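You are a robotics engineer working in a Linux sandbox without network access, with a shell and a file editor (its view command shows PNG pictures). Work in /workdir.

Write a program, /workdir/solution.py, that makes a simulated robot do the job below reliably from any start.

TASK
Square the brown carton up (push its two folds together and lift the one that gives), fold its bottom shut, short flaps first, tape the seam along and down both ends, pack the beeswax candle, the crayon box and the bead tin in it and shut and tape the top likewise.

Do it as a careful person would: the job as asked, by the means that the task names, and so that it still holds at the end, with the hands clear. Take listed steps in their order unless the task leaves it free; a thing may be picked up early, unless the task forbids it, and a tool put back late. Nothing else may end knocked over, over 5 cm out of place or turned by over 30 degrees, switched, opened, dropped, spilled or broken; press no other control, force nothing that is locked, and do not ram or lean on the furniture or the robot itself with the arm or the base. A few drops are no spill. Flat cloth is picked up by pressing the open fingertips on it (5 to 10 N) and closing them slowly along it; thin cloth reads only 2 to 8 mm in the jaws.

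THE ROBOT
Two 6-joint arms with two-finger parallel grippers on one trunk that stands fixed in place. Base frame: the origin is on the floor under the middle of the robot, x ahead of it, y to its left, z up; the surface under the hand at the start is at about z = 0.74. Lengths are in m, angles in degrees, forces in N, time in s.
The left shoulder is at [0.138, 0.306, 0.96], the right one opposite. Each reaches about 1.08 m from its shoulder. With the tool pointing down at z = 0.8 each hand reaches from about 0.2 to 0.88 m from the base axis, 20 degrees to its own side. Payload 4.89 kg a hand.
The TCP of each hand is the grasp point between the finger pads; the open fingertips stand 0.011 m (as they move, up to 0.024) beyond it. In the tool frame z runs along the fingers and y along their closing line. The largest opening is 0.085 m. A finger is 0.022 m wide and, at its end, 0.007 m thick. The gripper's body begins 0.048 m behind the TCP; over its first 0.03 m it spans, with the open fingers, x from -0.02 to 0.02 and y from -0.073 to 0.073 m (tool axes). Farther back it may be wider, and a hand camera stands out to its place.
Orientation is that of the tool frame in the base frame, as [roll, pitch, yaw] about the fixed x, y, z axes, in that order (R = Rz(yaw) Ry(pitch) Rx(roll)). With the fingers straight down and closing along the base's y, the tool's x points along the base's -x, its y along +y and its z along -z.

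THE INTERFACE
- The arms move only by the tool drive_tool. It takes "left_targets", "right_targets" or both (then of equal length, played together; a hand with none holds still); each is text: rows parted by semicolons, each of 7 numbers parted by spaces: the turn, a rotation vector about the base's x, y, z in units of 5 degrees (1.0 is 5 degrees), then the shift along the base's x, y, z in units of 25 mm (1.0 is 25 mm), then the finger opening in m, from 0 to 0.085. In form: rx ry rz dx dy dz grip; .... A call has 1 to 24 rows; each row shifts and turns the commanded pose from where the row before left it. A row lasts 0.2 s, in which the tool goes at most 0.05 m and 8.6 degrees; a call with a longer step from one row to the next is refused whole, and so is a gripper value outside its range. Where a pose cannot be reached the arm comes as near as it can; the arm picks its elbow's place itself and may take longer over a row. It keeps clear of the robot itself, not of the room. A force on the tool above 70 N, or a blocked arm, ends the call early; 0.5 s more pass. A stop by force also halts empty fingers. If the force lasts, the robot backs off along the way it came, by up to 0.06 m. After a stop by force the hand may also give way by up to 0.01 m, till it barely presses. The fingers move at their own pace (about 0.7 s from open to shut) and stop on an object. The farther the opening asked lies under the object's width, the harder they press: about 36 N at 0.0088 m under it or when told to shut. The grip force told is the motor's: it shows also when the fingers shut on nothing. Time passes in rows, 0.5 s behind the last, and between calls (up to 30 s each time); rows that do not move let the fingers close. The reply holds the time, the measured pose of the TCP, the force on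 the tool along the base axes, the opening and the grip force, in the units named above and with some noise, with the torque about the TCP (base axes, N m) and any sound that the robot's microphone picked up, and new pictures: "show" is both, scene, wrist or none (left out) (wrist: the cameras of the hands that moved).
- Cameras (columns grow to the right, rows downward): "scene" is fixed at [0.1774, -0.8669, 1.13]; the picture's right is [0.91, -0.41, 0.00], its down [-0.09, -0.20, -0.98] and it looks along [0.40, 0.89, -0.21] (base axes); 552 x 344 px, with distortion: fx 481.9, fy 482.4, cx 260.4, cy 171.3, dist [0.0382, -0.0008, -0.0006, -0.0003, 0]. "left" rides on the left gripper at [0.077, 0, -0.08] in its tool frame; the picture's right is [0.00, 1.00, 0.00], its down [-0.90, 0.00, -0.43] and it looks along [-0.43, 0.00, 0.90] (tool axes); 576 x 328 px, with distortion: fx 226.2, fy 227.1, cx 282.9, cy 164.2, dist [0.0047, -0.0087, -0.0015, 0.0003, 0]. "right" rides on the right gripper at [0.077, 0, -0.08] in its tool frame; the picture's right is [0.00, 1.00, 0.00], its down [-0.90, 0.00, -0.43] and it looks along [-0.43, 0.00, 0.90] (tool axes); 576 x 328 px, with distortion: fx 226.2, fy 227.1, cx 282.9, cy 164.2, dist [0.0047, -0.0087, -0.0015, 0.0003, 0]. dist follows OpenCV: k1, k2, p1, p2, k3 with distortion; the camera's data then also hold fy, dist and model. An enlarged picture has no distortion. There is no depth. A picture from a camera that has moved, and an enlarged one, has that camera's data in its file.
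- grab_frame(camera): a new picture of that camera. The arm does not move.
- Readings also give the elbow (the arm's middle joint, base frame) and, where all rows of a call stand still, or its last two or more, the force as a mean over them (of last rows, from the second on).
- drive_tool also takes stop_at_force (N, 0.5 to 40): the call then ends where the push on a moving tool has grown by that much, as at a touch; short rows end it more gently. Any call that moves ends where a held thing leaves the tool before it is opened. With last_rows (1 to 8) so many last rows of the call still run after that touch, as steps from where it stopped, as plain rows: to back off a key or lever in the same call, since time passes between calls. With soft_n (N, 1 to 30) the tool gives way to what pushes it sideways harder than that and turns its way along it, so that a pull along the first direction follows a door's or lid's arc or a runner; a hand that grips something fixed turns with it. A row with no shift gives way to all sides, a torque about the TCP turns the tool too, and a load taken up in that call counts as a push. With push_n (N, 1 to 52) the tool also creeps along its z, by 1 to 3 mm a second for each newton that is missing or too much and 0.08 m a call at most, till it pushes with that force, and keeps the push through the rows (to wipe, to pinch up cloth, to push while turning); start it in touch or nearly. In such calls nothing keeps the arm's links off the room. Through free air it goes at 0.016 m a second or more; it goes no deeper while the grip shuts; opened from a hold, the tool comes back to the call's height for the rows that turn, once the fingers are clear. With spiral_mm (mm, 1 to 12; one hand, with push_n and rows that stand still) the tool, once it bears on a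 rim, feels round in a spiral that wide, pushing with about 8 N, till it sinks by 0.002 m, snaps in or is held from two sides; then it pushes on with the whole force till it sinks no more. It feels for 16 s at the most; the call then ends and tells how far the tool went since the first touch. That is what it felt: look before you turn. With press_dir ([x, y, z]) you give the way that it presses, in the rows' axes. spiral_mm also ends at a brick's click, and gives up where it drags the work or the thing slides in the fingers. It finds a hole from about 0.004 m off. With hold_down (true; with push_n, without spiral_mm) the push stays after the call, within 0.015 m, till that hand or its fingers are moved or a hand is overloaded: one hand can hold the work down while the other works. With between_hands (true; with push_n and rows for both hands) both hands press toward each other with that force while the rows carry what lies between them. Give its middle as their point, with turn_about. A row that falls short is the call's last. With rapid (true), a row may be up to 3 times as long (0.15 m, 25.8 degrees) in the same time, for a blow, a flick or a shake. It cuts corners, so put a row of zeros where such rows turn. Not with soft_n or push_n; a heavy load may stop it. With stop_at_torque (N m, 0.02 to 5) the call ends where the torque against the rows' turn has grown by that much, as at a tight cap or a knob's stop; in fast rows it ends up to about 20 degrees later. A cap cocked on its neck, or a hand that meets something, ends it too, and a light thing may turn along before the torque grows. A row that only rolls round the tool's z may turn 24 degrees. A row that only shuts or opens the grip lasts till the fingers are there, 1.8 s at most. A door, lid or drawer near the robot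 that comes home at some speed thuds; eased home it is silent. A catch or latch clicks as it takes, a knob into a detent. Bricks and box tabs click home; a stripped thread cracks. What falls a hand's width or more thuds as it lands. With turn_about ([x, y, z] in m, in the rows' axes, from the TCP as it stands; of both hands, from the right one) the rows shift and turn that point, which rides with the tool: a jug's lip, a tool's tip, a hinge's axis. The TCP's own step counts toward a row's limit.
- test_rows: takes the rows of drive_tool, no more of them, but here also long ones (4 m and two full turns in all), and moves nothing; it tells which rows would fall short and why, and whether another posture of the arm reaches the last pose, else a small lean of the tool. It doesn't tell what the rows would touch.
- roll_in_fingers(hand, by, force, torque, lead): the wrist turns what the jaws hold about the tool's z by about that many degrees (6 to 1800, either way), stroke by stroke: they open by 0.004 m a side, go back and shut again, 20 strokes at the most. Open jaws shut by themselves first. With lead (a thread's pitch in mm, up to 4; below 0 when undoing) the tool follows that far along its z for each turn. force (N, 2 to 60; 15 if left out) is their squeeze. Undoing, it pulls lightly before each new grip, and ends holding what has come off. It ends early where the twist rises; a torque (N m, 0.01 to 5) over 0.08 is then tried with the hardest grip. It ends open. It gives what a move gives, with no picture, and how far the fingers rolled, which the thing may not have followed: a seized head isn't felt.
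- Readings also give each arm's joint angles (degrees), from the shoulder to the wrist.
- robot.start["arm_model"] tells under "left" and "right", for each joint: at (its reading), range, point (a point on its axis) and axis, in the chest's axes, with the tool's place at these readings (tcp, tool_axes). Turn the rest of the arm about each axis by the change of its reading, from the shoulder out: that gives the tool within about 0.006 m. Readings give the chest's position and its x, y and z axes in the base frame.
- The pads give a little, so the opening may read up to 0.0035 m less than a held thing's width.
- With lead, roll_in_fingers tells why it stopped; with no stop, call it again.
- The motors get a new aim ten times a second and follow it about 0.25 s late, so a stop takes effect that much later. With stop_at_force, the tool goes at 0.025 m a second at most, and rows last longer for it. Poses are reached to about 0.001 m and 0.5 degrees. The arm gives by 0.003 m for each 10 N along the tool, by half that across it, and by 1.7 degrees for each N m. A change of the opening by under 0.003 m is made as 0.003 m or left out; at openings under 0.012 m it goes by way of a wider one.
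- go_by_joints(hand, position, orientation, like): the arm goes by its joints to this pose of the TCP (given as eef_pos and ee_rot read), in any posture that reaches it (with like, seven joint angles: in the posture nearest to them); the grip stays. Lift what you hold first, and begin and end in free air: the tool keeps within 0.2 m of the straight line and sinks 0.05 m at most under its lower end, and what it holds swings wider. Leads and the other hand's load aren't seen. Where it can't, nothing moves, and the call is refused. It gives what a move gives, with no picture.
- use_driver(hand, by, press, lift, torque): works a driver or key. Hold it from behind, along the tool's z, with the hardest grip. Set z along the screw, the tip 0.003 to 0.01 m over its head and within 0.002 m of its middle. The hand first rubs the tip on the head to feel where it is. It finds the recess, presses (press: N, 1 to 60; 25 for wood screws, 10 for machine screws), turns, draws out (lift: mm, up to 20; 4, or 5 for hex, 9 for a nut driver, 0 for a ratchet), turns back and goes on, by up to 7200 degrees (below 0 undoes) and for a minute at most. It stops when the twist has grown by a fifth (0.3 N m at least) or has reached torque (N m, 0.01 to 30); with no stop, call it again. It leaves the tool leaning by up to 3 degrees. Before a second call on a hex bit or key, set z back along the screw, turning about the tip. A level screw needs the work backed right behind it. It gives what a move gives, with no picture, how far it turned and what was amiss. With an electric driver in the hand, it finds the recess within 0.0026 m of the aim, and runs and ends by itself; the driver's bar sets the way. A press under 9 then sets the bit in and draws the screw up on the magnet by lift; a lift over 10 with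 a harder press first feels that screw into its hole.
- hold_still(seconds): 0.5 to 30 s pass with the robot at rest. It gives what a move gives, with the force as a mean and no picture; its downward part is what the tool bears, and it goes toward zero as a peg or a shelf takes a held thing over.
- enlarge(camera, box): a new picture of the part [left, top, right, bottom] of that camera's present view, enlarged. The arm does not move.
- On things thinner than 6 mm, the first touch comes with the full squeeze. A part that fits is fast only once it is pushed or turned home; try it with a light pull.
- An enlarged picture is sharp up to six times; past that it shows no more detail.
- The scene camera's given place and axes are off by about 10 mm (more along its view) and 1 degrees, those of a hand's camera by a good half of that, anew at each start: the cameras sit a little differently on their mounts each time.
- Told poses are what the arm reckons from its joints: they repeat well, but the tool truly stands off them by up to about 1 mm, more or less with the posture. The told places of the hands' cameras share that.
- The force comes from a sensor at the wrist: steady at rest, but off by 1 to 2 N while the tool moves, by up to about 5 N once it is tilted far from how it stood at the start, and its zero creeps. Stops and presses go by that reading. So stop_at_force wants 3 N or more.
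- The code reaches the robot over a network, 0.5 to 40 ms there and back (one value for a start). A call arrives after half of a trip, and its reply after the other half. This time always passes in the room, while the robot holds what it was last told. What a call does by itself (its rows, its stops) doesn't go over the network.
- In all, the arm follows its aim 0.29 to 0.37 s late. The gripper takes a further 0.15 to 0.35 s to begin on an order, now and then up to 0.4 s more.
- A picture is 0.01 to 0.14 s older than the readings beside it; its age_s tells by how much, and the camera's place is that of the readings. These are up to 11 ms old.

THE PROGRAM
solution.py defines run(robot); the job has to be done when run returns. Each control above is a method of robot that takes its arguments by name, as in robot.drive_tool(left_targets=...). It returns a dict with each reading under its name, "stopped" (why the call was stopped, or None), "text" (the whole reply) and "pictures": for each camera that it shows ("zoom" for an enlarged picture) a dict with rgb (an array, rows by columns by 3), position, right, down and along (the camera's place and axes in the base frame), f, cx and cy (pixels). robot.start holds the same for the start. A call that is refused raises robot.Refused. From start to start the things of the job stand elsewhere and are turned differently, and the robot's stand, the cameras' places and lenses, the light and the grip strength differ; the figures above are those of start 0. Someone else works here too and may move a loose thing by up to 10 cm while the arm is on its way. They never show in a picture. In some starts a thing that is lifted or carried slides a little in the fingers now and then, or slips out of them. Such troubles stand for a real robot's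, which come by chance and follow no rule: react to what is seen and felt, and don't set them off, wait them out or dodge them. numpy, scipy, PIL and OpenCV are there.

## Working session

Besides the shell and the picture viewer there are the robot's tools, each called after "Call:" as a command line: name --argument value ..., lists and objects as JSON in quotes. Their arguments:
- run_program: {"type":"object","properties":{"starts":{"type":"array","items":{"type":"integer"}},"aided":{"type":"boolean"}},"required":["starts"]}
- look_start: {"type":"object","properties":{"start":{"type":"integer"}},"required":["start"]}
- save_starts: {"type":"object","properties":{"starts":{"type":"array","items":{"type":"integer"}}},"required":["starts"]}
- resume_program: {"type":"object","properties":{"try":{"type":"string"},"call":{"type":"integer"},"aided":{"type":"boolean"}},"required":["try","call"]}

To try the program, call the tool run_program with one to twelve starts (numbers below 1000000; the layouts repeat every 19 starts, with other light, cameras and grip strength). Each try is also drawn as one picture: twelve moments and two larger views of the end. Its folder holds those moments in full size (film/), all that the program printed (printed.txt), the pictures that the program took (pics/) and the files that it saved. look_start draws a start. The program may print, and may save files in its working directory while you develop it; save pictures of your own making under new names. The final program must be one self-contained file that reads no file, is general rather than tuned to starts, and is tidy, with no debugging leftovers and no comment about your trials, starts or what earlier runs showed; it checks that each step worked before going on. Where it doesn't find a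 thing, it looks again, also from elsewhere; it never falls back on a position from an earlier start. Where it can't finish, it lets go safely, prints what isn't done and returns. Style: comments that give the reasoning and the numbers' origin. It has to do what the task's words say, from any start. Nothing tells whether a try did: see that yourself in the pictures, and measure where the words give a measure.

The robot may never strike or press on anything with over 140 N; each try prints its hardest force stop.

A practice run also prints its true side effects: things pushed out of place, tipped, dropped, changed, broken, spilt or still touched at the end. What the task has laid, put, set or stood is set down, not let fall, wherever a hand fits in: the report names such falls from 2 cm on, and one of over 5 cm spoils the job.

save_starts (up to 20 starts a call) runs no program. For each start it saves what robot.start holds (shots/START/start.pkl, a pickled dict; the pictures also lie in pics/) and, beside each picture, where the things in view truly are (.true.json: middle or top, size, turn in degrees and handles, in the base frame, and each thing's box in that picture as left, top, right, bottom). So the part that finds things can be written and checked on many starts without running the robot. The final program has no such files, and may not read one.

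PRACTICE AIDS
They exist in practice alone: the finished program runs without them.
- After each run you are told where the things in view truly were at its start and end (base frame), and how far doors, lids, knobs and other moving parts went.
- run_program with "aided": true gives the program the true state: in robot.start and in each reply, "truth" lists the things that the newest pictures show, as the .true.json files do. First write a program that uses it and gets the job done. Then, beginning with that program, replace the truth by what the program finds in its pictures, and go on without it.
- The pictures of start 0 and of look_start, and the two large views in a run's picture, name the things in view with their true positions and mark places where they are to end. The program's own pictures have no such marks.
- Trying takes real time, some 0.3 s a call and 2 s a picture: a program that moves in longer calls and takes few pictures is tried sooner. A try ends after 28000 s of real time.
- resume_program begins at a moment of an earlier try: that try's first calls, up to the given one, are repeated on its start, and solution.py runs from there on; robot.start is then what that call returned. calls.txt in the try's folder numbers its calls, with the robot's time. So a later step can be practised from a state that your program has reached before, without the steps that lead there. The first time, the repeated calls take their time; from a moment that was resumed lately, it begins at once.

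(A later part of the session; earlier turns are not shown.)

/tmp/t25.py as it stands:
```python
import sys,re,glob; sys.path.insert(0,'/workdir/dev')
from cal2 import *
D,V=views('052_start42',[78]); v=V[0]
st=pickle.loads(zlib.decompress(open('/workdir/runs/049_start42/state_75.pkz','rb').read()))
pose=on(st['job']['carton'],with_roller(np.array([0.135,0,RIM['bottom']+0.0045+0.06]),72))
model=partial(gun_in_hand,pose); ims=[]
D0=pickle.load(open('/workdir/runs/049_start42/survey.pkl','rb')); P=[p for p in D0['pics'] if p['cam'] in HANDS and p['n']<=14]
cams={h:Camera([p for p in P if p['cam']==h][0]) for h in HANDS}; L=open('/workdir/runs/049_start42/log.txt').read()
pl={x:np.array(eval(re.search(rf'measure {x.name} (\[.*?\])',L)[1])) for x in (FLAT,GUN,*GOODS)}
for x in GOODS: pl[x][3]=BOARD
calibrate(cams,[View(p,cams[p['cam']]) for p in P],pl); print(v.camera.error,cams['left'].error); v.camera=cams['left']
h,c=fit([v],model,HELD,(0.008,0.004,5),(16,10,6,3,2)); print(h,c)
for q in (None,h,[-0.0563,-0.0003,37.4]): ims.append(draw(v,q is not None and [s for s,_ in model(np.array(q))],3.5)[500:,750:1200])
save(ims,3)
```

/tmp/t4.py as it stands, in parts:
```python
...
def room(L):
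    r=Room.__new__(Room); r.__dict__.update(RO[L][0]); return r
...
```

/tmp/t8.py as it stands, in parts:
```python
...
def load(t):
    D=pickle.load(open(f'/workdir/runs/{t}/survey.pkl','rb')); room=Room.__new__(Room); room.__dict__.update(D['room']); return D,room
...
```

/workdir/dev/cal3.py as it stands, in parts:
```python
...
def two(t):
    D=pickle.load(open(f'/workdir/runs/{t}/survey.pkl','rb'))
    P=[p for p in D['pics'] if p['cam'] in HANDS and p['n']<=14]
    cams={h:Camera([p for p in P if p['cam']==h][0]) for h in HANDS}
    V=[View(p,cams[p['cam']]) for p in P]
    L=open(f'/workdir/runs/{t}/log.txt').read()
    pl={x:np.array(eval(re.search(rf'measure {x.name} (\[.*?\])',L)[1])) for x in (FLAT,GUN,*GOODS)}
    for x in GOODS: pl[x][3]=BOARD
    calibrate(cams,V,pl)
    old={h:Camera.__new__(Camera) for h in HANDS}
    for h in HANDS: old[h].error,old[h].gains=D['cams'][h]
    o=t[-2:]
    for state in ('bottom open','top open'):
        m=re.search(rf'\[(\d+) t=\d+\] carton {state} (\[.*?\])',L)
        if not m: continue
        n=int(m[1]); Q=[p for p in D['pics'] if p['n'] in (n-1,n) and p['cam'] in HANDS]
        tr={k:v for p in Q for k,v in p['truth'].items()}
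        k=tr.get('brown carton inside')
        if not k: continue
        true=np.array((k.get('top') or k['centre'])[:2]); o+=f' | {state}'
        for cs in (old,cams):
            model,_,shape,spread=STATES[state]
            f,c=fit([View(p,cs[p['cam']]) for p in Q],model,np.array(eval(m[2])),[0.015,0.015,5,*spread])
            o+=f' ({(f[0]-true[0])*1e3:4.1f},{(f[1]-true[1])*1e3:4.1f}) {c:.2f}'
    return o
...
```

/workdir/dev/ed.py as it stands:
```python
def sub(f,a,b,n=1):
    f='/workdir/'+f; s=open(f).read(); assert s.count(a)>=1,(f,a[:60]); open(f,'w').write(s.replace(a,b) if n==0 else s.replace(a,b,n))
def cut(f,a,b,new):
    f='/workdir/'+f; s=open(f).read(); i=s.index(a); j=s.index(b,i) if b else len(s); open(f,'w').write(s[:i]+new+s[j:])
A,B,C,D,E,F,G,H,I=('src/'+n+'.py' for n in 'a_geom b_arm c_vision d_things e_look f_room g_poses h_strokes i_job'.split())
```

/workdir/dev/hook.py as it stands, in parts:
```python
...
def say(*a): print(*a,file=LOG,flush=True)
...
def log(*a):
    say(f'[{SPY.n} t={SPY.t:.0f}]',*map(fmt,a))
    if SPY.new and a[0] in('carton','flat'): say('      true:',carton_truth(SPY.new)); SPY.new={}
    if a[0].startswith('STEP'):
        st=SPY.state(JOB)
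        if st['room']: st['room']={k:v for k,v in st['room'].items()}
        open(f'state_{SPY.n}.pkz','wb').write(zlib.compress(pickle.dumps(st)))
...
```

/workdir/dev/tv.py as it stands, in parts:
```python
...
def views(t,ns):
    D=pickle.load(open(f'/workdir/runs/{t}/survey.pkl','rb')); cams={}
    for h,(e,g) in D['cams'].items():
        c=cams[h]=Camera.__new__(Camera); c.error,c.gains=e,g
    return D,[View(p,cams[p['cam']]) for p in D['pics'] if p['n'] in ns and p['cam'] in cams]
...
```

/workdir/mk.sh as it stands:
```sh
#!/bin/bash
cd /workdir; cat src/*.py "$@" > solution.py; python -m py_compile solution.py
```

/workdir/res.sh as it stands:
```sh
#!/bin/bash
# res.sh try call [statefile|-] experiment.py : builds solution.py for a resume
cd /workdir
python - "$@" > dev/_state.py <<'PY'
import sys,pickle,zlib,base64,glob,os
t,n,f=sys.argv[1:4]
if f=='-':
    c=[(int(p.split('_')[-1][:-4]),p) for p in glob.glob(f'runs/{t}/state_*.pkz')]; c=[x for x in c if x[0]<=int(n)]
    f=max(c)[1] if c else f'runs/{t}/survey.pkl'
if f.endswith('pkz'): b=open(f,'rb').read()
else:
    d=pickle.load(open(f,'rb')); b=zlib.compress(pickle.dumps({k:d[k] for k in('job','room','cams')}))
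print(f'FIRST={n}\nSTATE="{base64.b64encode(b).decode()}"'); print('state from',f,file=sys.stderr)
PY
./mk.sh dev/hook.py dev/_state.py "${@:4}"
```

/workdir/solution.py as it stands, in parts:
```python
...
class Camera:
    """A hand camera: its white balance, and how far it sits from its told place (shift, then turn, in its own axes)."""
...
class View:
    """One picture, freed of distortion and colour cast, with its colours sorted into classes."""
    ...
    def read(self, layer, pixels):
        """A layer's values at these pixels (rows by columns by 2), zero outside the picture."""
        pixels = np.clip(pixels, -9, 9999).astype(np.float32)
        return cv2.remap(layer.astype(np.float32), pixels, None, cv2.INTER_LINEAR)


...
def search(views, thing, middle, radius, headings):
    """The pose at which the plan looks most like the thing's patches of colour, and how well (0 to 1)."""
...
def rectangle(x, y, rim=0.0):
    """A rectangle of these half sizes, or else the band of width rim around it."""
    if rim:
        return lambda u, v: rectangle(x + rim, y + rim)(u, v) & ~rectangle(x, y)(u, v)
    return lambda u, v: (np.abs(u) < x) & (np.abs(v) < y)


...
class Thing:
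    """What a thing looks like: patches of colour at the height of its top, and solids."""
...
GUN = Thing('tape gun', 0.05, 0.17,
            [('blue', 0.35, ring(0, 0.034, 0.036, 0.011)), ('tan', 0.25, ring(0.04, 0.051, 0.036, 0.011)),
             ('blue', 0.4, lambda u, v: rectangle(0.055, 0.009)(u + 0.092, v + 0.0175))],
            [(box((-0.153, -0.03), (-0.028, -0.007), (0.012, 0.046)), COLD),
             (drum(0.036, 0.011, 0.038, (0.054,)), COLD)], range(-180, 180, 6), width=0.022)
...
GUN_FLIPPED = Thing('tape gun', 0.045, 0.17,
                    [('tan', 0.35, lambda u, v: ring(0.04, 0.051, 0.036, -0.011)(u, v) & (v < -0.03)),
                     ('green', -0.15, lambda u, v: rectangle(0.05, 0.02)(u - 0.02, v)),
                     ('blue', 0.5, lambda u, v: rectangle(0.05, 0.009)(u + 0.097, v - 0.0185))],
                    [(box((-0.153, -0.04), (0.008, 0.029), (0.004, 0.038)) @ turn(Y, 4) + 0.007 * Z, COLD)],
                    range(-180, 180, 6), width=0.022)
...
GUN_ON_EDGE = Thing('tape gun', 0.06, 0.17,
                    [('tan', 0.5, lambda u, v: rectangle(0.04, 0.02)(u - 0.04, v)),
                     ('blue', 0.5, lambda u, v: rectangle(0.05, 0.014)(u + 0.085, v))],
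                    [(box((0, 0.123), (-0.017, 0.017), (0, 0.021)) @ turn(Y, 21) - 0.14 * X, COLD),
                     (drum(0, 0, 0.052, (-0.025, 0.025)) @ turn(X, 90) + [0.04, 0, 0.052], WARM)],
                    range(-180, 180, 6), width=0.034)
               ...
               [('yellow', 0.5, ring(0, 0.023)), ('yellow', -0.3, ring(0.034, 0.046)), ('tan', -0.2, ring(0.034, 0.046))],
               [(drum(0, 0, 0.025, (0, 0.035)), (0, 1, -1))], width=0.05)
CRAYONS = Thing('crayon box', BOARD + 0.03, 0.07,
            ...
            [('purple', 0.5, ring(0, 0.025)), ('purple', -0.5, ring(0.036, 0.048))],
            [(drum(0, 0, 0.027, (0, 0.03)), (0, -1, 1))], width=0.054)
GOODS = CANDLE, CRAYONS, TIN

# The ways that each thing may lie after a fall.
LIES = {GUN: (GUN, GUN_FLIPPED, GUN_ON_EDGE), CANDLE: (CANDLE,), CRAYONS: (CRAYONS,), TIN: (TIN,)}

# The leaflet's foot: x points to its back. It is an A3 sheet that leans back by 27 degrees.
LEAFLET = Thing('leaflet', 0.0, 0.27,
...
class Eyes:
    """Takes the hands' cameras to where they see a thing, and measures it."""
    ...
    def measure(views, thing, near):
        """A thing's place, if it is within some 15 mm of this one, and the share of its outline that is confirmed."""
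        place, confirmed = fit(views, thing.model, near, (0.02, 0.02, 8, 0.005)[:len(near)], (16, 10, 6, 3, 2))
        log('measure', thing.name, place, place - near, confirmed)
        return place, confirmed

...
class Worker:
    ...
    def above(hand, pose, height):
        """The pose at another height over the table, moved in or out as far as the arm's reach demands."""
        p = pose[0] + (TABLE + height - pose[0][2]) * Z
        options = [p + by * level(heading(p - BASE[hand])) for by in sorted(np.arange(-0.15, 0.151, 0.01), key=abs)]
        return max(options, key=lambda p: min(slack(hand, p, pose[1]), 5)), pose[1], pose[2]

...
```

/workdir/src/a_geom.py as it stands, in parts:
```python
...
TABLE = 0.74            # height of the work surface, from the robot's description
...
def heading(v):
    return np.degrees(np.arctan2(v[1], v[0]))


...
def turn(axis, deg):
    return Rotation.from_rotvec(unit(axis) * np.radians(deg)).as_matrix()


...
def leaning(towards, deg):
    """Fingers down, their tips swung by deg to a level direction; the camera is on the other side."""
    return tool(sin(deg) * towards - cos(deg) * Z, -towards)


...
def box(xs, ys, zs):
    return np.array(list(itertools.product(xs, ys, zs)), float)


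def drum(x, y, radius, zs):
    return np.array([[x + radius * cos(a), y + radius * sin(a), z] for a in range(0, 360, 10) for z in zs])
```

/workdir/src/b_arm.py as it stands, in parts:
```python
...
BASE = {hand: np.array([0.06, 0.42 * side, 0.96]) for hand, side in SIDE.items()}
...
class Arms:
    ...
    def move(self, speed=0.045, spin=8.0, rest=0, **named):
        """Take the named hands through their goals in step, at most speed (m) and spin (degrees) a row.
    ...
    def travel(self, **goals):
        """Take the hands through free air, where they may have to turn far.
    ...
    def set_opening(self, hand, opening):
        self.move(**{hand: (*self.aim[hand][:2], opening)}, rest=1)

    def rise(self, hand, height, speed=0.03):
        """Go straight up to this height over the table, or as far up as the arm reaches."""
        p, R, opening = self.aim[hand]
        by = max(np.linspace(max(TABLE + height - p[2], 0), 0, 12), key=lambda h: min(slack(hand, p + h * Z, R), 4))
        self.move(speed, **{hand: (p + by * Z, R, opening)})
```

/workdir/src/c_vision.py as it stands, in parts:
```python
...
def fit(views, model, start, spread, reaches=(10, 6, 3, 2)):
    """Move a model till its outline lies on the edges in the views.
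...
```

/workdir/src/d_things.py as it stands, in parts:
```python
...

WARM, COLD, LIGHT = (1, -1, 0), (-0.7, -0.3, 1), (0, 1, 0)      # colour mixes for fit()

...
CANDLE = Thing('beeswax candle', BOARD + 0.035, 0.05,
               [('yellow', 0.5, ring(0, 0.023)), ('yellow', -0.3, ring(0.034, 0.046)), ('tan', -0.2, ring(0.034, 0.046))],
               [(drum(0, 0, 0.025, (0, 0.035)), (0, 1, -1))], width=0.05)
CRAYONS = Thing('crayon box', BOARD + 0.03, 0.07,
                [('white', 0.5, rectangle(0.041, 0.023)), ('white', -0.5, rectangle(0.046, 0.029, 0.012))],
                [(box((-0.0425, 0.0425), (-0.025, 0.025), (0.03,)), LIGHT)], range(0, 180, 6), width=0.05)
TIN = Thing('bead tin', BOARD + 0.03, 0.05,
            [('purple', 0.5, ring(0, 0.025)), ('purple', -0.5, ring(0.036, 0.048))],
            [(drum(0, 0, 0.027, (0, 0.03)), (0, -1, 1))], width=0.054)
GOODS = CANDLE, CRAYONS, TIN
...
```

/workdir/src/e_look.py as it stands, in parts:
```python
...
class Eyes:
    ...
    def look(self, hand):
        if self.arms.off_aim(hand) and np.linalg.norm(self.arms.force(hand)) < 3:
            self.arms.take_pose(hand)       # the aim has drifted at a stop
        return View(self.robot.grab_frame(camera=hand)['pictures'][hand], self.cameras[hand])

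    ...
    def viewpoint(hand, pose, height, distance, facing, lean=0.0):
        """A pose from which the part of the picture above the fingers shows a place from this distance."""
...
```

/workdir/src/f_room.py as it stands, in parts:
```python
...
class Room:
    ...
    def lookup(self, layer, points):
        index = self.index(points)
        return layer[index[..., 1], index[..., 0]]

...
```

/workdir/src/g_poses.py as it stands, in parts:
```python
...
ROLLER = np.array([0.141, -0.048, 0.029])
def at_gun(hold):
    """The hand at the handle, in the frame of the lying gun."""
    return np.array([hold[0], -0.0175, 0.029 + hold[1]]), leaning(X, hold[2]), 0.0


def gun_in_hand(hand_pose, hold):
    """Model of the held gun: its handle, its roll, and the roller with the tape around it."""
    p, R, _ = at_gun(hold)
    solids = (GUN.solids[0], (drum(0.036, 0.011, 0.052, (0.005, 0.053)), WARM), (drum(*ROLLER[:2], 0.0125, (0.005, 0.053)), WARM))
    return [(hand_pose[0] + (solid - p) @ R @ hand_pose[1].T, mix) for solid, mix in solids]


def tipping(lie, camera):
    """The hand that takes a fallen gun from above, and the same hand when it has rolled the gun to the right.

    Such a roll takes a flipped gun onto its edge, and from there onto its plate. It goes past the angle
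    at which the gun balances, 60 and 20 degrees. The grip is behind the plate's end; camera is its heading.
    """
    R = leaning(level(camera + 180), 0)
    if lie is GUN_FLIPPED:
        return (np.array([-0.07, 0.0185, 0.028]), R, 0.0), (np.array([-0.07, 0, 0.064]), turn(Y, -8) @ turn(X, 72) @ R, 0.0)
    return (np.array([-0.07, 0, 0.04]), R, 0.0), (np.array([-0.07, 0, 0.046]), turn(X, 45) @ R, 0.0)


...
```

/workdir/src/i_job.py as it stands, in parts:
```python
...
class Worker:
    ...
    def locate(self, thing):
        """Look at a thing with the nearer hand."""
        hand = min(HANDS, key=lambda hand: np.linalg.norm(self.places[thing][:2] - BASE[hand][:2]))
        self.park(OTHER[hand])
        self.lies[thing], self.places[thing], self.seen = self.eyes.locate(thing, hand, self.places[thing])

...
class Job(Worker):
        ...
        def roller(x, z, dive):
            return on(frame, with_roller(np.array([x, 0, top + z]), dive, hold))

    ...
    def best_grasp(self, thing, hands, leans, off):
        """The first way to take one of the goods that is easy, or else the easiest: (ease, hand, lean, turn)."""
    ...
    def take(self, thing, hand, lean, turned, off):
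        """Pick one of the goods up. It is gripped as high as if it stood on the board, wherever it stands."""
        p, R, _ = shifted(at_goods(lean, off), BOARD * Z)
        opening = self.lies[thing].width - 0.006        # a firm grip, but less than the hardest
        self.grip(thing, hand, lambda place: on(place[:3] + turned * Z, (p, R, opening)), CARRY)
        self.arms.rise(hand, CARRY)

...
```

```bash
cd /workdir && python /tmp/t25.py; cat dev/tv.py dev/cal2.py; grep -n "true hold\|\] hold\|slid" runs/05[0-2]*/log.txt
```

```text
[-0.0024 -0.0025  0.0011 -0.0112 -0.0068  0.0042] [-0.0038 -0.0025  0.0017 -0.0097 -0.0018  0.0058]
[-0.0449 -0.004  38.0109] 0.5255761
import sys,os; os.chdir('/tmp'); sys.path.insert(0,'/workdir')
from solution import *
from PIL import Image
def views(t,ns):
    D=pickle.load(open(f'/workdir/runs/{t}/survey.pkl','rb')); cams={}
    for h,(e,g) in D['cams'].items():
        c=cams[h]=Camera.__new__(Camera); c.error,c.gains=e,g
    return D,[View(p,cams[p['cam']]) for p in D['pics'] if p['n'] in ns and p['cam'] in cams]
def draw(v,solids,s=1.5):
    im=cv2.resize(np.uint8(np.clip(v.rgb*150/v.light,0,255)),None,fx=s,fy=s,interpolation=cv2.INTER_CUBIC)
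    if solids:
        for q in outline(v,solids)[4]: cv2.circle(im,tuple(np.int32((q+0.5)*s)),1,(255,0,255),-1)
    return im
def save(ims,cols=2):
    while len(ims)%cols: ims.append(ims[0]*0)
    Image.fromarray(np.vstack([np.hstack(ims[i:i+cols]) for i in range(0,len(ims),cols)])).save('/workdir/m.png')
if __name__=='__main__':
    ims=[]
    for s,n in ((19,31),(21,43),(27,41),(34,42),(25,31),(32,42)):
        D,V=views(f'039_start{s}',(n-1,n)); model,h,nums,sp=STATES['squared']; e=np.r_[D['job']['site'],nums]
        for st in (e,sweep(V,model,e,0.12)):
            f,c,d=fit(V,model,st,[0.015,0.015,5,*sp]); print(s,f,c)
        if s in(19,34): ims+=[draw(v,[x for x,_ in model(f)],1.2) for v in V]
    save(ims)
import sys; sys.path.insert(0,'/workdir/dev')
from tv import *
import solution as S, glob
S.log=lambda *a:None
NAMES={GUN:'blue tape gun',CANDLE:'beeswax candle',CRAYONS:'crayon box',TIN:'bead tin'}
def calibrate(cams,views,places):
    def scene(numbers):
        for camera,error in zip(cams.values(),numbers[:12].reshape(2,6)): camera.error=error
        return [s for (thing,near),place in zip(places.items(),numbers[12:].reshape(-1,3)) for s in thing.model(np.r_[place,near[3:]])]
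    start=np.concatenate([c.error for c in cams.values()]+[p[:3] for p in places.values()])
    n,c=fit(views,scene,start,[0.008,0.008,0.015,0.012,0.012,0.012]*2+[0.02,0.02,8]*len(places),(16,12,9,6,4,3,2))
    return {t:np.r_[p,places[t][3:]] for t,p in zip(places,n[12:].reshape(-1,3))},c
def one(t):
    D=pickle.load(open(f'/workdir/runs/{t}/survey.pkl','rb')); T={}
    P=[p for p in D['pics'] if p['cam'] in HANDS and p['n']<=14]
    for p in P:
        for k,v in p['truth'].items(): T.setdefault(k,v)
    cams={h:Camera([p for p in P if p['cam']==h][0]) for h in HANDS}
    V=[View(p,cams[p['cam']]) for p in P]; t0=time.process_time()
    mid=sum(np.array(P[0]['reading'][h+'_eef_pos']) for h in HANDS)/2
    f={x:search(V[:4],x,mid,0.75,x.headings)[0] for x in (FLAT,GUN,TIN)}
    goods=search(V[:4],CRAYONS,f[TIN],0.2,CRAYONS.headings)[0]
    pl={x:search(V,x,f[x],0.05,x.headings)[0] for x in (FLAT,GUN)}
    pl.update({x:np.r_[search(V,x,goods,0.2,x.headings)[0],BOARD] for x in GOODS})
    pl,c=calibrate(cams,V,pl); t0=time.process_time()-t0
    tr={x:np.array(T[n]['centre'][:2]) for x,n in NAMES.items() if n in T}
    if 'brown carton' in T: tr[FLAT]=np.array(T['brown carton']['centre'][:2])+0.0765*level(T['brown carton']['yaw'])[:2]
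    o=f'{t} c={c:.2f} {t0:.0f}s '+' '.join(f'{x.name[:4]}({(pl[x][0]-p[0])*1e3:.1f},{(pl[x][1]-p[1])*1e3:.1f})' for x,p in tr.items())
    # hover views of the gun, held out
    errs=[]
    for new in (0,1):
        cs=cams if new else {h:Camera.__new__(Camera) for h in HANDS}
        if not new:
            for h in HANDS: cs[h].error,cs[h].gains=D['cams'][h]
        for p in D['pics']:
            g=p['truth'].get('blue tape gun')
            if p['cam']=='right' and p['n']>20 and g and g['centre'][2]<0.772 and p['position'][2]<0.95 and np.hypot(*(np.array(p['position'][:2])-g['centre'][:2]))<0.25:
                true=np.r_[g['centre'][:2],g['yaw']]; q,c=fit([View(p,cs['right'])],GUN.model,true,(0.02,0.02,8),(16,10,6,3,2))
                errs.append(f'{((q-true)@turn(Z,true[2]))[:2].round(4)*1e3}'); break
    return o+' hover '+' -> '.join(errs)
if __name__=='__main__':
    from multiprocessing import Pool
    ts=[d.split('/')[-1] for a in sys.argv[1:] for d in sorted(glob.glob(f'/workdir/runs/{a}*'))]
    for o in Pool(2).imap(one,ts): print(o,flush=True)
runs/052_start42/log.txt:1:[78 t=144] hold [-0.044, -0.0042, 37.8301] 0.5326
runs/052_start42/log.txt:5:       true hold [-0.0563 -0.0003 37.4] [0.84, 0.046, 0.981] -177.0 90
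runs/052_start42/log.txt:26:[107 t=204] slid [-0.0568, -0.0042, 37.8301]
runs/052_start42/log.txt:37:       true hold [-0.0556 -0.0008 37.1] [0.406, 0.046, 0.967] 0.0 90
```

View /workdir/m.png

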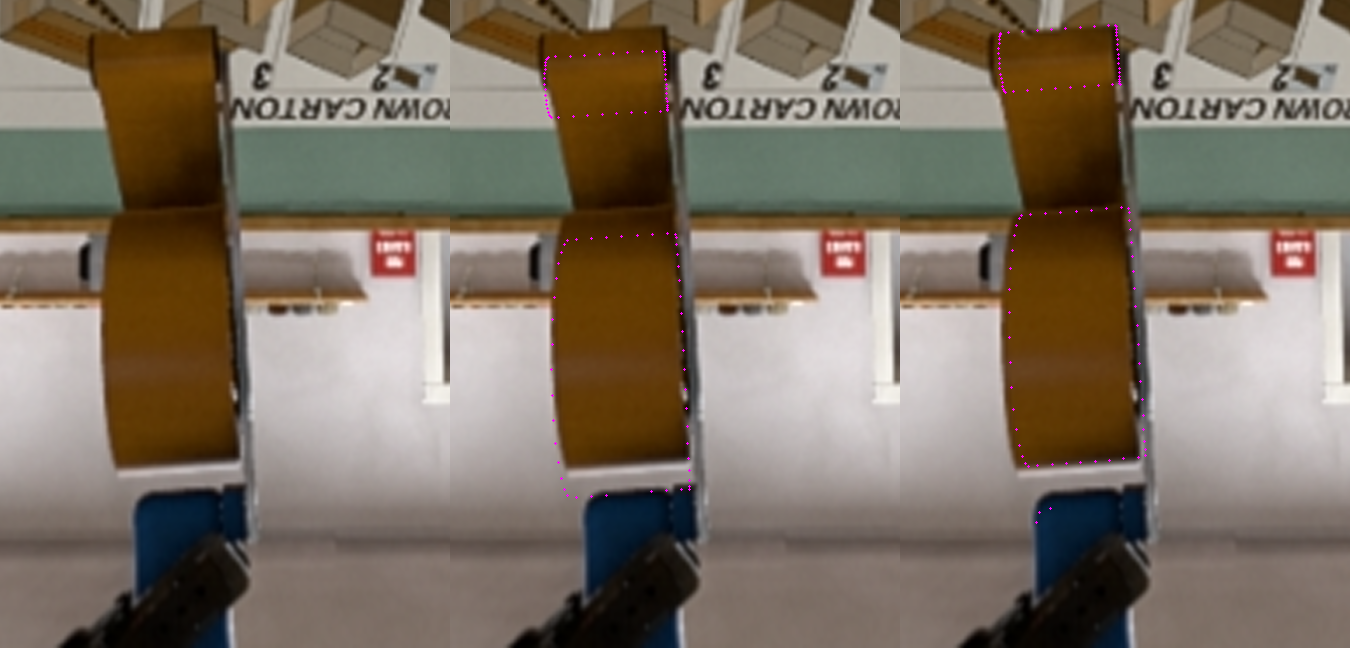

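```bash
cd /workdir && python - <<'P'
import sys; sys.path.insert(0,'dev')
from ed import *
sub(D,"WARM, COLD, LIGHT = (1, -1, 0), (-0.7, -0.3, 1), (0, 1, 0)      # colour mixes for fit()",
"WARM, COLD, LIGHT, AMBER = (1, -1, 0), (-0.7, -0.3, 1), (0, 1, 0), (0.6, 0, -1)     # colour mixes for fit()")
cut(G,"def gun_in_hand","def tipping",'''def gun_in_hand(hand_pose, hold):
    """Model of the held gun's tape: the roll, and the length that runs from there round the roller."""
    p, R, _ = at_gun(hold)
    edges = 0.005, 0.053
    solids = drum(0.036, 0.011, 0.052, edges), np.r_[drum(*ROLLER[:2], 0.0125, edges), box((0.027,), (-0.04,), edges)]
    return [(hand_pose[0] + (solid - p) @ R @ hand_pose[1].T, AMBER) for solid in solids]


''')
P
./mk.sh dev/hook.py && python /tmp/t25.py
```

```text
[-0.0024 -0.0025  0.0011 -0.0112 -0.0068  0.0042] [-0.0038 -0.0025  0.0017 -0.0097 -0.0018  0.0058]
[-0.0557 -0.004  38.3135] 0.8825142
```

View /workdir/m.png

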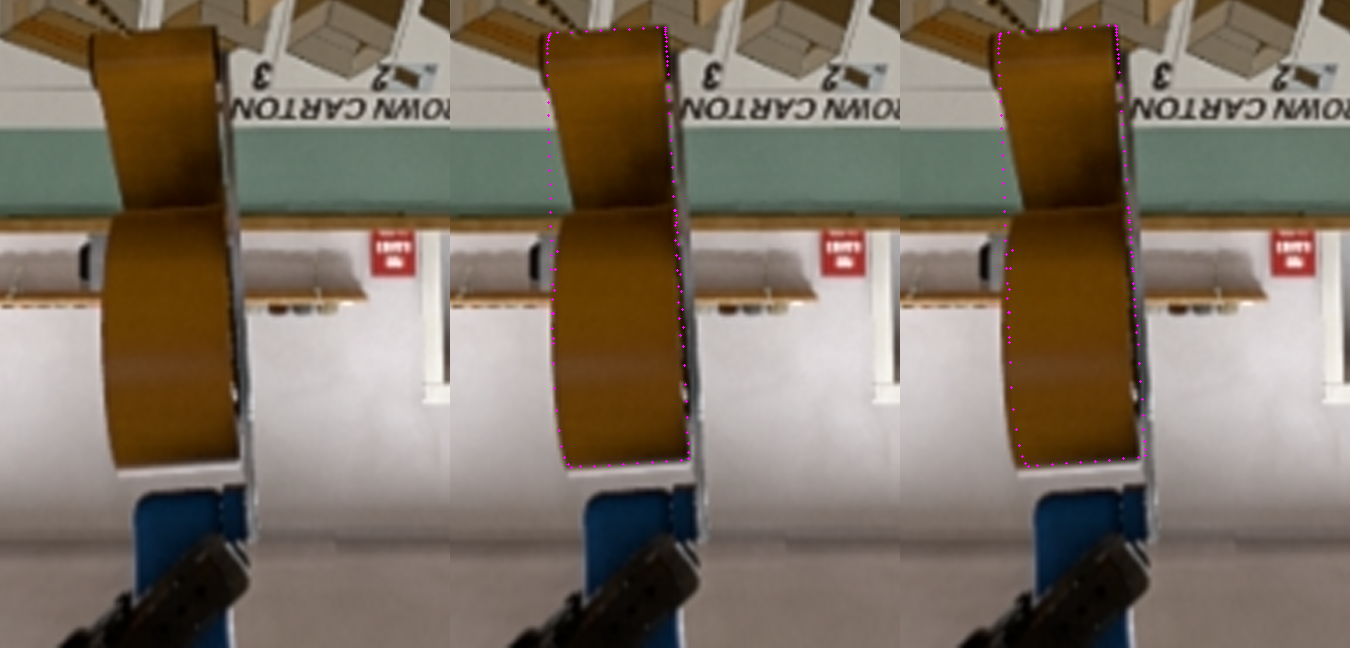

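```bash
cd /workdir && python - <<'P'
import sys; sys.path.insert(0,'dev')
from ed import *
sub(G,"box((0.027,), (-0.04,), edges)","box((0.082,), (0.036,), edges)")
P
./mk.sh dev/hook.py && python /tmp/t25.py
```

```text
[-0.0024 -0.0025  0.0011 -0.0112 -0.0068  0.0042] [-0.0038 -0.0025  0.0017 -0.0097 -0.0018  0.0058]
[-0.0558 -0.0041 38.1748] 0.9470217
```

```bash
cd /workdir
grep -n "STEP\|gripped" runs/049_start42/log.txt | cut -c1-90; cat dev/pk.py; python - <<'P'
import json,glob
T=json.load(open('/workdir/shots/0/pics/000_left.true.json')) if glob.glob('/workdir/shots/0/pics/000_left.true.json') else None
print(glob.glob('/workdir/shots/0/pics/*'))
for t in (T if isinstance(T,list) else T.get('things',T)):
    if any(k in t['name'] for k in('candle','crayon','tin','board')): print(t)
P
```

```text
8:[14 t=16] STEP square the carton
19:[33 t=61] STEP stand it bottom up
27:[46 t=86] STEP fold the bottom
33:[61 t=114] STEP tape the bottom
40:[70 t=130] gripped tape gun 0.0221
43:[75 t=138] STEP gun
85:[156 t=296] gripped tape gun 0.0221
88:[161 t=303] STEP gun
132:[223 t=424] STEP put the gun back after taping the bottom
137:[227 t=433] STEP turn it on its end
145:[240 t=457] STEP stand it upright
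153:[253 t=480] STEP pack the beeswax candle
160:[262 t=496] gripped beeswax candle 0.0496
166:[275 t=518] STEP pack the crayon box
173:[284 t=538] gripped crayon box 0.0492
179:[297 t=560] STEP pack the bead tin
186:[306 t=576] gripped bead tin 0.0532
192:[319 t=596] STEP fold the top
198:[334 t=625] STEP tape the top
205:[343 t=641] gripped tape gun 0.0221
208:[348 t=648] STEP gun
250:[429 t=801] gripped tape gun 0.0221
253:[434 t=808] STEP gun
303:[502 t=936] STEP put the gun back after taping the top
# pk.py run cols scale call[:cam] ... -> m.png from survey.pkl
import sys,pickle,numpy as np
from PIL import Image,ImageDraw
cols,sc=int(sys.argv[1]),float(sys.argv[2]); ims=[]; cache={}
for a in sys.argv[3:]:
    if '_start' in a: run=a; P=cache.setdefault(run,pickle.load(open(f'/workdir/runs/{run}/survey.pkl','rb'))['pics']); continue
    for p in P:
        if p['n']==int(a): ims.append((f"{run} {a} {p['cam']}",Image.fromarray(p['rgb'])))
w,h=int(576*sc),int(335*sc); W=Image.new('RGB',(w*cols,h*((len(ims)+cols-1)//cols)))
for i,(t,m) in enumerate(ims):
    s=min(w/m.width,h/m.height); m=m.resize((int(m.width*s),int(m.height*s)),Image.LANCZOS); ImageDraw.Draw(m).text((3,3),t,fill=(255,255,0)); W.paste(m,(w*(i%cols),h*(i//cols)))
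W.save('/workdir/m.png')
['/workdir/shots/0/pics/000_scene.png', '/workdir/shots/0/pics/000_left.json', '/workdir/shots/0/pics/000_left.png', '/workdir/shots/0/pics/000_scene.json', '/workdir/shots/0/pics/000_scene.true.json', '/workdir/shots/0/pics/000_right.true.json', '/workdir/shots/0/pics/000_right.png', '/workdir/shots/0/pics/000_left.true.json', '/workdir/shots/0/pics/000_right.json']
{'name': 'beeswax candle', 'centre': [0.693, 0.388, 0.765], 'size': [0.05, 0.05, 0.035], 'yaw': -3.0, 'tilt': 0, 'foot_top_z': [0.748, 0.783], 'box': [200, 223, 224, 256]}
{'name': 'crayon box', 'centre': [0.697, 0.475, 0.763], 'size': [0.085, 0.05, 0.03], 'yaw': -3.0, 'tilt': 0, 'foot_top_z': [0.748, 0.778], 'box': [240, 217, 270, 263]}
{'name': 'bead tin', 'centre': [0.701, 0.563, 0.763], 'size': [0.054, 0.054, 0.03], 'yaw': -3.0, 'tilt': 0, 'foot_top_z': [0.748, 0.778], 'box': [288, 226, 317, 258]}
{'name': 'red project board', 'centre': [0.697, 0.475, 0.744], 'size': [0.11, 0.26, 0.008], 'yaw': -3.0, 'tilt': 0, 'foot_top_z': [0.74, 0.748], 'box': [206, 207, 326, 257]}
```

```bash
cd /workdir && cat > dev/e32.py <<'E'
def main(job):
    a=job.arms
    spots = job.carton + box(*[np.arange(-0.4, 0.41, 0.02)] * 2, [0])
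    local = np.abs((spots - job.carton) @ turn(Z, job.carton[2]))[:, :2]
    ok=((local - [0.114, 0.0785]).max(axis=1) > 0.1) & (job.room.lookup(job.room.to_things, spots) > 0.07) & (job.room.lookup(job.room.to_edge, spots) > 0.1)
    spots=spots[ok]; say(job.carton,job.places,spots)
    for thing,lean in ((CANDLE,85),(TIN,85),(CRAYONS,70)):
        job.locate(thing)
        _, hand, _, turned = job.best_grasp(thing, ['left'], (0,), 0)
        job.take(thing,'left',0,turned,0)
        s=spots[np.argmax(np.minimum(job.room.lookup(job.room.to_things, spots),0.12)-0.2*np.linalg.norm(spots[:,:2]-[0.7,0.3],axis=1))]
        spots=spots[np.linalg.norm(spots[:,:2]-s[:2],axis=1)>0.07] if len(spots)>8 else spots
        R=leaning(X,lean)
        a.travel(left=(np.array([s[0],s[1],TABLE+0.3]),R,a.aim['left'][2]))
        a.move(left=(np.array([s[0],s[1],TABLE+0.22]),R,a.aim['left'][2]))
        del a.loads['left']; a.set_opening('left',0.085); SPY.hold_still(seconds=3)
        a.rise('left',0.3)
        a.travel(left=job.eyes.viewpoint('left',s,0,0.48,heading(s-BASE['left']))); job.eyes.look('left'); say(SPY.n,thing.name,s,SPY.new.get(thing.name))
    for t in GOODS:
        c=np.array(SPY.truth[t.name]['centre']); 
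        a.travel(left=job.eyes.viewpoint('left',c,0,0.3,heading(c-BASE['left']))); job.eyes.look('left'); say(SPY.n,t.name,SPY.new.get(t.name))
E
./res.sh 049_start42 253 - dev/e32.py
```

```text
state from runs/049_start42/state_253.pkz
```

Call:
resume_program --try "049_start42" --call 253 --aided true

```text
start 42: the program ran to its end; ended at 576 s after 55 calls; force stops 0; side effects: gift candle was dropped, not set down; gift beads was dropped, not set down; gift crayons was dropped, not set down; beeswax candle was let fall 19 cm into its place; crayon box was let fall 17 cm into its place; bead tin was let fall 19 cm into its place; picture: runs/053_start42/film.png
truly, at the start (base frame, m): brown carton middle [0.709, 0.089, 0.742], turned -104.0 degrees; beeswax candle middle [0.56, 0.315, 0.765], turned -50.0 degrees; brown carton inside top [0.666, 0.1, 0.818], turned -104.0 degrees; crayon box middle [0.627, 0.371, 0.763], turned -50.0 degrees; bead tin middle [0.695, 0.428, 0.763], turned -50.0 degrees; red project board middle [0.627, 0.371, 0.744], turned -50.0 degrees; brown carton back bottom flap middle [0.585, -0.034, 0.751], turned to 0.0 degrees (shut 90.0, open 0.0); brown carton back wall middle [0.671, -0.056, 0.751], turned to 178.0 degrees (shut 90.0, open 0.0); brown carton front bottom flap middle [0.623, 0.111, 0.742], turned to 0.0 degrees (shut 90.0, open 0.0); brown carton left bottom flap middle [0.635, 0.144, 0.748], turned to 0.0 degrees (shut 90.0, open 0.0); brown carton left wall middle [0.717, 0.123, 0.748], turned to 2.0 degrees (shut 90.0, open 0.0); brown carton back top flap middle [0.758, -0.079, 0.751], turned to 0.0 degrees (shut 90.0, open 0.0); brown carton front top flap middle [0.795,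 0.067, 0.742], turned to 0.0 degrees (shut 90.0, open 0.0); brown carton left top flap middle [0.8, 0.102, 0.748], turned to 0.0 degrees (shut 90.0, open 0.0); blue tape gun middle [0.677, -0.279, 0.769], turned 0.0 degrees
truly, at the end (base frame, m): brown carton middle [0.635, 0.127, 0.792], turned -1.0 degrees; beeswax candle middle [0.702, 0.227, 0.757], turned -99.0 degrees; crayon box middle [0.85, 0.308, 0.782], turned -180.0 degrees; bead tin middle [0.945, 0.254, 0.77], turned -105.0 degrees; leaflet middle [0.995, 0.099, 0.873], turned -111.0 degrees; brown carton right top flap middle [0.748, 0.048, 0.878], turned to 0.0 degrees (shut 90.0, open 0.0); brown carton front top flap middle [0.635, 0.126, 0.881], turned to 0.9 degrees (shut 90.0, open 0.0); brown carton right wall middle [0.748, 0.048, 0.793], turned to 87.8 degrees (shut 90.0, open 0.0); red project board middle [0.627, 0.371, 0.744], turned -50.0 degrees; brown carton back top flap middle [0.637, -0.026, 0.882], turned to 0.6 degrees (shut 90.0, open 0.0); coloured pencil middle [1.181, 0.561, 0.83], turned -160.0 degrees; brown carton back bottom flap middle [0.638, 0.011, 0.742], turned to 89.7 degrees (shut 90.0, open 0.0); brown carton back wall middle [0.637, -0.027, 0.793], turned to 92.2 degrees (shut 90.0, open 0.0); coloured pencil middle [1.213, 0.547, 0.824], turned -70.0 degrees; brown carton left top flap middle [0.524, 0.052, 0.878], turned to 0.2 degrees (shut 90.0, open 0.0)
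truly, parts that move: brown carton back bottom flap turns from 90 (shut) to 0 (open) degrees: 0 at the start, 0 to 90.3 on the way, 89.7 at the end; brown carton back wall turns from 90 (shut) to 0 (open) degrees: 178 at the start, 91.9 to 178 on the way, 92.2 at the end; brown carton front bottom flap turns from 90 (shut) to 0 (open) degrees: 0 at the start, 0 to 90.3 on the way, 90 at the end; brown carton left bottom flap turns from 90 (shut) to 0 (open) degrees: 0 at the start, 0 to 90 on the way, 89.7 at the end; brown carton left wall turns from 90 (shut) to 0 (open) degrees: 2 at the start, 2 to 88.1 on the way, 87.8 at the end; brown carton back top flap turns from 90 (shut) to 0 (open) degrees: 0 at the start, 0 to 1.2 on the way, 0.6 at the end; brown carton front top flap turns from 90 (shut) to 0 (open) degrees: 0 at the start, 0 to 4 on the way, 0.9 at the end; brown carton left top flap turns from 90 (shut) to 0 (open) degrees: 0 at the start, 0 to 0.2 on the way, 0.2 at the end
```

```bash
cd /workdir && grep -E "^[0-9]+ (bees|cray|bead)" runs/053_start42/log.txt | cut -c1-260; python dev/pk.py 2 1.3 053_start42 $(grep -E "^[0-9]+ (bees|cray|bead)" runs/053_start42/log.txt | tail -4 | cut -d' ' -f1)
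```

```text
270 beeswax candle [ 0.7368  0.2287 -0.6143] {'name': 'beeswax candle', 'centre': [0.702, 0.227, 0.757], 'size': [0.05, 0.05, 0.035], 'yaw': -99.0, 'tilt': 180, 'foot_top_z': [0.74, 0.775]}
286 bead tin [ 0.7968  0.2687 -0.6143] {'name': 'bead tin', 'centre': [0.945, 0.254, 0.77], 'size': [0.054, 0.054, 0.03], 'yaw': -105.0, 'tilt': 122, 'foot_top_z': [0.733, 0.808]}
302 crayon box [ 0.8568  0.3087 -0.6143] {'name': 'crayon box', 'centre': [0.85, 0.308, 0.782], 'size': [0.085, 0.05, 0.03], 'yaw': -180.0, 'tilt': 90, 'foot_top_z': [0.74, 0.825]}
304 beeswax candle {'name': 'beeswax candle', 'centre': [0.702, 0.227, 0.757], 'size': [0.05, 0.05, 0.035], 'yaw': -99.0, 'tilt': 180, 'foot_top_z': [0.74, 0.775]}
306 crayon box {'name': 'crayon box', 'centre': [0.85, 0.308, 0.782], 'size': [0.085, 0.05, 0.03], 'yaw': -180.0, 'tilt': 90, 'foot_top_z': [0.74, 0.825]}
308 bead tin {'name': 'bead tin', 'centre': [0.945, 0.254, 0.77], 'size': [0.054, 0.054, 0.03], 'yaw': -105.0, 'tilt': 122, 'foot_top_z': [0.733, 0.808]}
```

View /workdir/m.png

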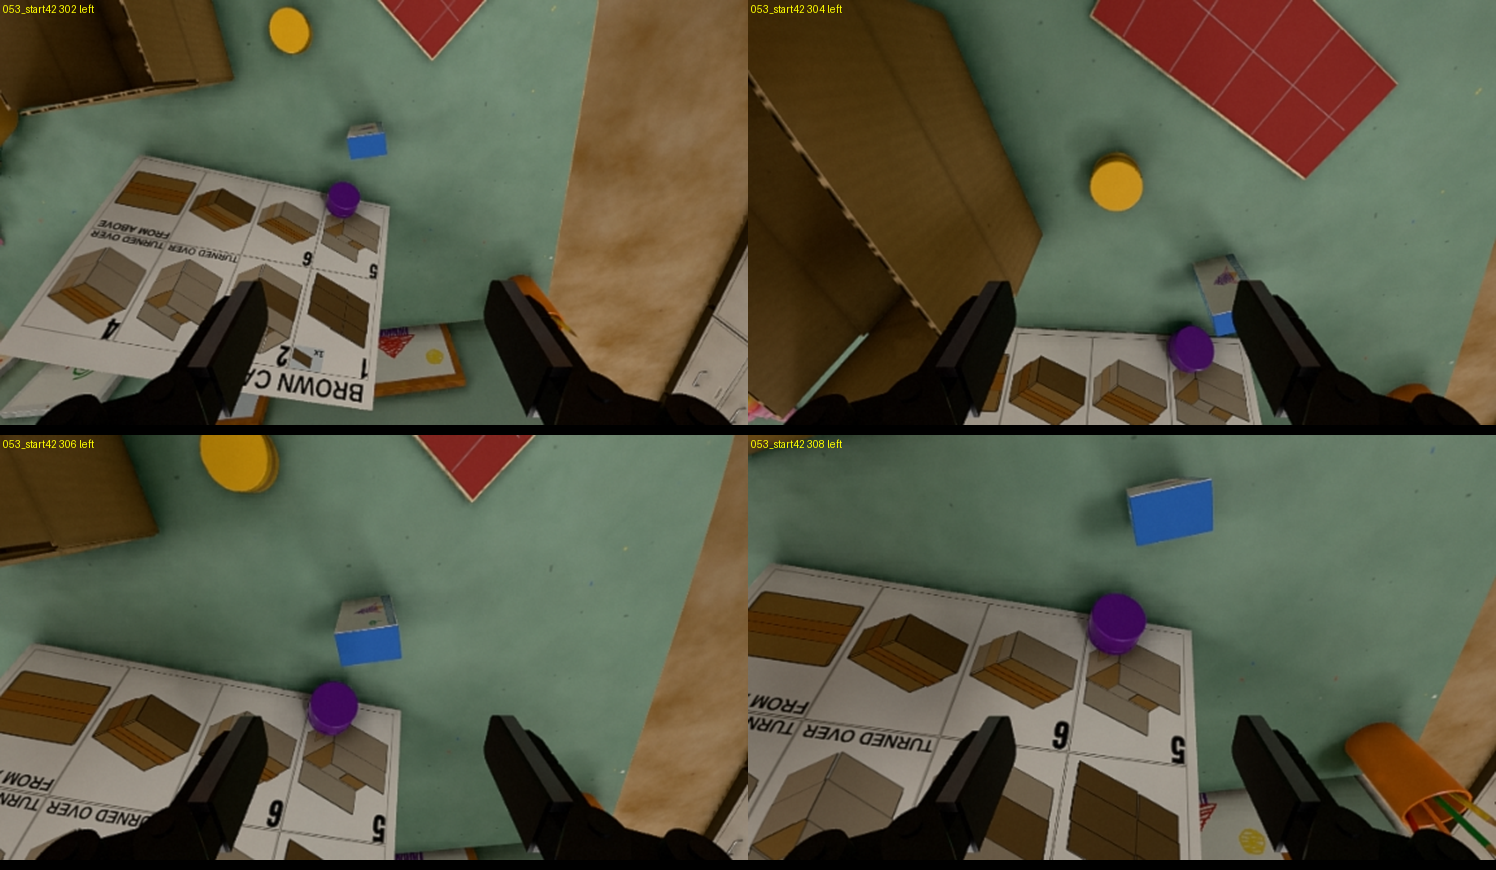

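```bash
cd /workdir && python - <<'P'
import sys; sys.path.insert(0,'dev')
from ed import *
cut(D,"# The ways that each thing may lie after a fall.","# The leaflet's foot",'''
def fallen(thing, colour, mix, solid):
    """One of the goods as it lies after a fall, where it shows a rectangle of one colour from above."""
    x, y, top = solid.max(axis=0)
    return Thing(thing.name, 0.8 * top, thing.reach, [(colour, 0.5, rectangle(x - 0.002, y - 0.002)),
                                                      (colour, -0.5, rectangle(x + 0.004, y + 0.004, 0.012))],
                 [(solid, mix)], range(0, 180, 10), width=2 * y)


# The ways that each thing may lie. The round ones may roll on their sides; the crayon box is blue but for its label.
LIES = {GUN: (GUN, GUN_FLIPPED, GUN_ON_EDGE),
        CANDLE: (CANDLE, fallen(CANDLE, 'yellow', SUNNY, drum(-0.025, 0, 0.025, (-0.0175, 0.0175)) @ turn(Y, -90))),
        TIN: (TIN, fallen(TIN, 'purple', VIOLET, drum(-0.027, 0, 0.027, (-0.015, 0.015)) @ turn(Y, -90))),
        CRAYONS: (CRAYONS, *(fallen(CRAYONS, 'blue', COLD, box((-0.0425, 0.0425), (-y, y), (0, z)))
                             for y, z in ((0.025, 0.03), (0.015, 0.05))))}

''')
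sub(D,"WARM, COLD, LIGHT, AMBER = (1, -1, 0), (-0.7, -0.3, 1), (0, 1, 0), (0.6, 0, -1)     # colour mixes for fit()",
"# Mixes of red, green and blue for fit().\nWARM, COLD, LIGHT, AMBER, SUNNY, VIOLET = (1, -1, 0), (-0.7, -0.3, 1), (0, 1, 0), (0.6, 0, -1), (0, 1, -1), (0, -1, 1)")
sub(D,"(0, 0.035)), (0, 1, -1))]","(0, 0.035)), SUNNY)]")
sub(D,"(0, 0.03)), (0, -1, 1))]","(0, 0.03)), VIOLET)]")
P
./mk.sh dev/hook.py; cat > /tmp/t26.py <<'E'
import sys,re,glob; sys.path.insert(0,'/workdir/dev')
from tv import *
import solution as S
S.log=lambda *a:None
for t in GOODS: print(t.name,[(np.round(l.solids[0][0].min(0),3),np.round(l.solids[0][0].max(0),3)) for l in LIES[t][1:]])
eyes=Eyes.__new__(Eyes); ims=[]
def one(t):
    o=t; L=open(f'/workdir/runs/{t}/log.txt').read(); D,_=views(t,[])
    for thing in GOODS:
        ms=re.findall(rf'\[(\d+) t=\d+\] measure {thing.name} (\[.*?\]) \[.*?\] (\S+)',L)
        ns=sorted({int(m[0]) for m in ms if int(m[0])>100})
        for n in (ns[:1]+ns[-1:]):
            p=[p for p in D['pics'] if p['n']==n][0]; c=Camera.__new__(Camera); c.error,c.gains=D['cams'][p['cam']]; v=View(p,c)
            near=np.array(eval([m for m in ms if int(m[0])==n][-1][1])); out=[]
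            for lie in LIES[thing]:
                rough,like=search([v],lie,near,0.25,lie.headings); place,conf=eyes.measure([v],lie,np.r_[rough,near[3:]])
                out.append(f'{like:.2f}/{conf:.2f}'+('' if np.linalg.norm((place-near)[:2])<0.02 else '!'))
            o+=f'\n  {thing.name[:5]} {n} '+' '.join(out)
    return o
from multiprocessing import Pool
for o in Pool(2).imap(one,[f'049_start{s}' for s in (39,41,42,43,44,46,47,49,51)]): print(o.replace('\n ',' |'))
E
python /tmp/t26.py
```

```text
beeswax candle [(array([-0.018, -0.025, -0.   ]), array([0.018, 0.025, 0.05 ]))]
crayon box [(array([-0.042, -0.025,  0.   ]), array([0.042, 0.025, 0.03 ])), (array([-0.042, -0.015,  0.   ]), array([0.042, 0.015, 0.05 ]))]
bead tin [(array([-0.015, -0.027, -0.   ]), array([0.015, 0.027, 0.054]))]
049_start39 | beesw 181 0.98/1.00 0.94/0.64 | beesw 197 0.28/0.00! 0.31/0.00! | crayo 203 0.90/1.00 0.20/0.00! 0.22/0.00! | crayo 219 0.22/1.00 0.21/0.00! 0.23/0.00! | bead  225 1.00/1.00 0.89/0.60 | bead  241 0.88/1.00 0.77/0.60
049_start41 | beesw 172 0.99/1.00 0.94/0.74 | beesw 188 0.27/0.00! 0.29/0.00! | crayo 194 0.92/1.00 0.21/0.11! 0.23/0.00! | crayo 210 0.34/1.00 0.20/0.00! 0.23/0.00! | bead  216 1.00/1.00 0.89/0.64 | bead  249 0.86/1.00 0.72/0.55
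049_start42 | beesw 256 0.98/1.00 0.93/0.66 | beesw 272 0.13/0.00! 0.15/0.00! | crayo 278 0.89/1.00 0.20/0.00! 0.22/0.00! | crayo 294 0.88/1.00 0.21/0.00! 0.23/0.00! | bead  300 1.00/1.00 0.89/0.62 | bead  316 0.81/1.00 0.68/0.76
049_start43 | beesw 187 0.97/1.00 0.94/0.84 | beesw 203 0.32/0.32! 0.49/0.35! | crayo 209 0.89/1.00 0.21/0.00! 0.23/0.00! | crayo 225 0.85/1.00 0.18/0.00! 0.21/0.00! | bead  231 1.00/1.00 0.89/0.65 | bead  247 0.96/1.00 0.84/0.54
049_start44 | beesw 175 0.97/0.95 0.95/0.68 | beesw 191 0.31/0.03! 0.33/0.06! | crayo 197 0.92/1.00 0.20/0.00! 0.22/0.32! | crayo 213 0.85/1.00 0.21/0.00! 0.22/0.00! | bead  219 1.00/1.00 0.88/0.62 | bead  235 0.85/1.00 0.72/0.52
049_start46 | beesw 277 0.98/1.00 0.94/0.91 | beesw 293 0.30/0.74! 0.32/0.54! | crayo 299 0.90/1.00 0.18/0.00! 0.21/0.00! | crayo 315 0.79/1.00 0.21/0.00! 0.22/0.00! | bead  321 1.00/1.00 0.90/0.69 | bead  354 0.97/1.00 0.87/0.62
049_start47 | beesw 250 0.97/1.00 0.94/0.74 | beesw 266 0.31/0.00! 0.40/0.39! | crayo 272 0.91/1.00 0.21/0.00! 0.23/0.00! | crayo 288 0.85/1.00 0.21/0.00! 0.23/0.00! | bead  294 1.00/1.00 0.87/0.68 | bead  310 0.96/1.00 0.85/0.64
049_start49 | beesw 181 0.97/1.00 0.94/0.70 | beesw 197 0.30/0.00! 0.30/0.00! | crayo 203 0.92/1.00 0.20/0.00! 0.22/0.00! | crayo 219 0.78/1.00 0.21/0.00! 0.23/0.00! | bead  225 1.00/1.00 0.88/0.60 | bead  241 0.96/1.00 0.83/0.57
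049_start51 | beesw 184 0.92/1.00 0.94/0.84 | beesw 216 0.31/0.00! 0.33/0.02! | crayo 222 0.92/1.00 0.18/0.00! 0.25/0.28! | crayo 255 0.80/1.00 0.21/0.00! 0.23/0.00! | bead  261 0.99/1.00 0.90/0.55 | bead  294 1.00/1.00 0.90/0.55
```

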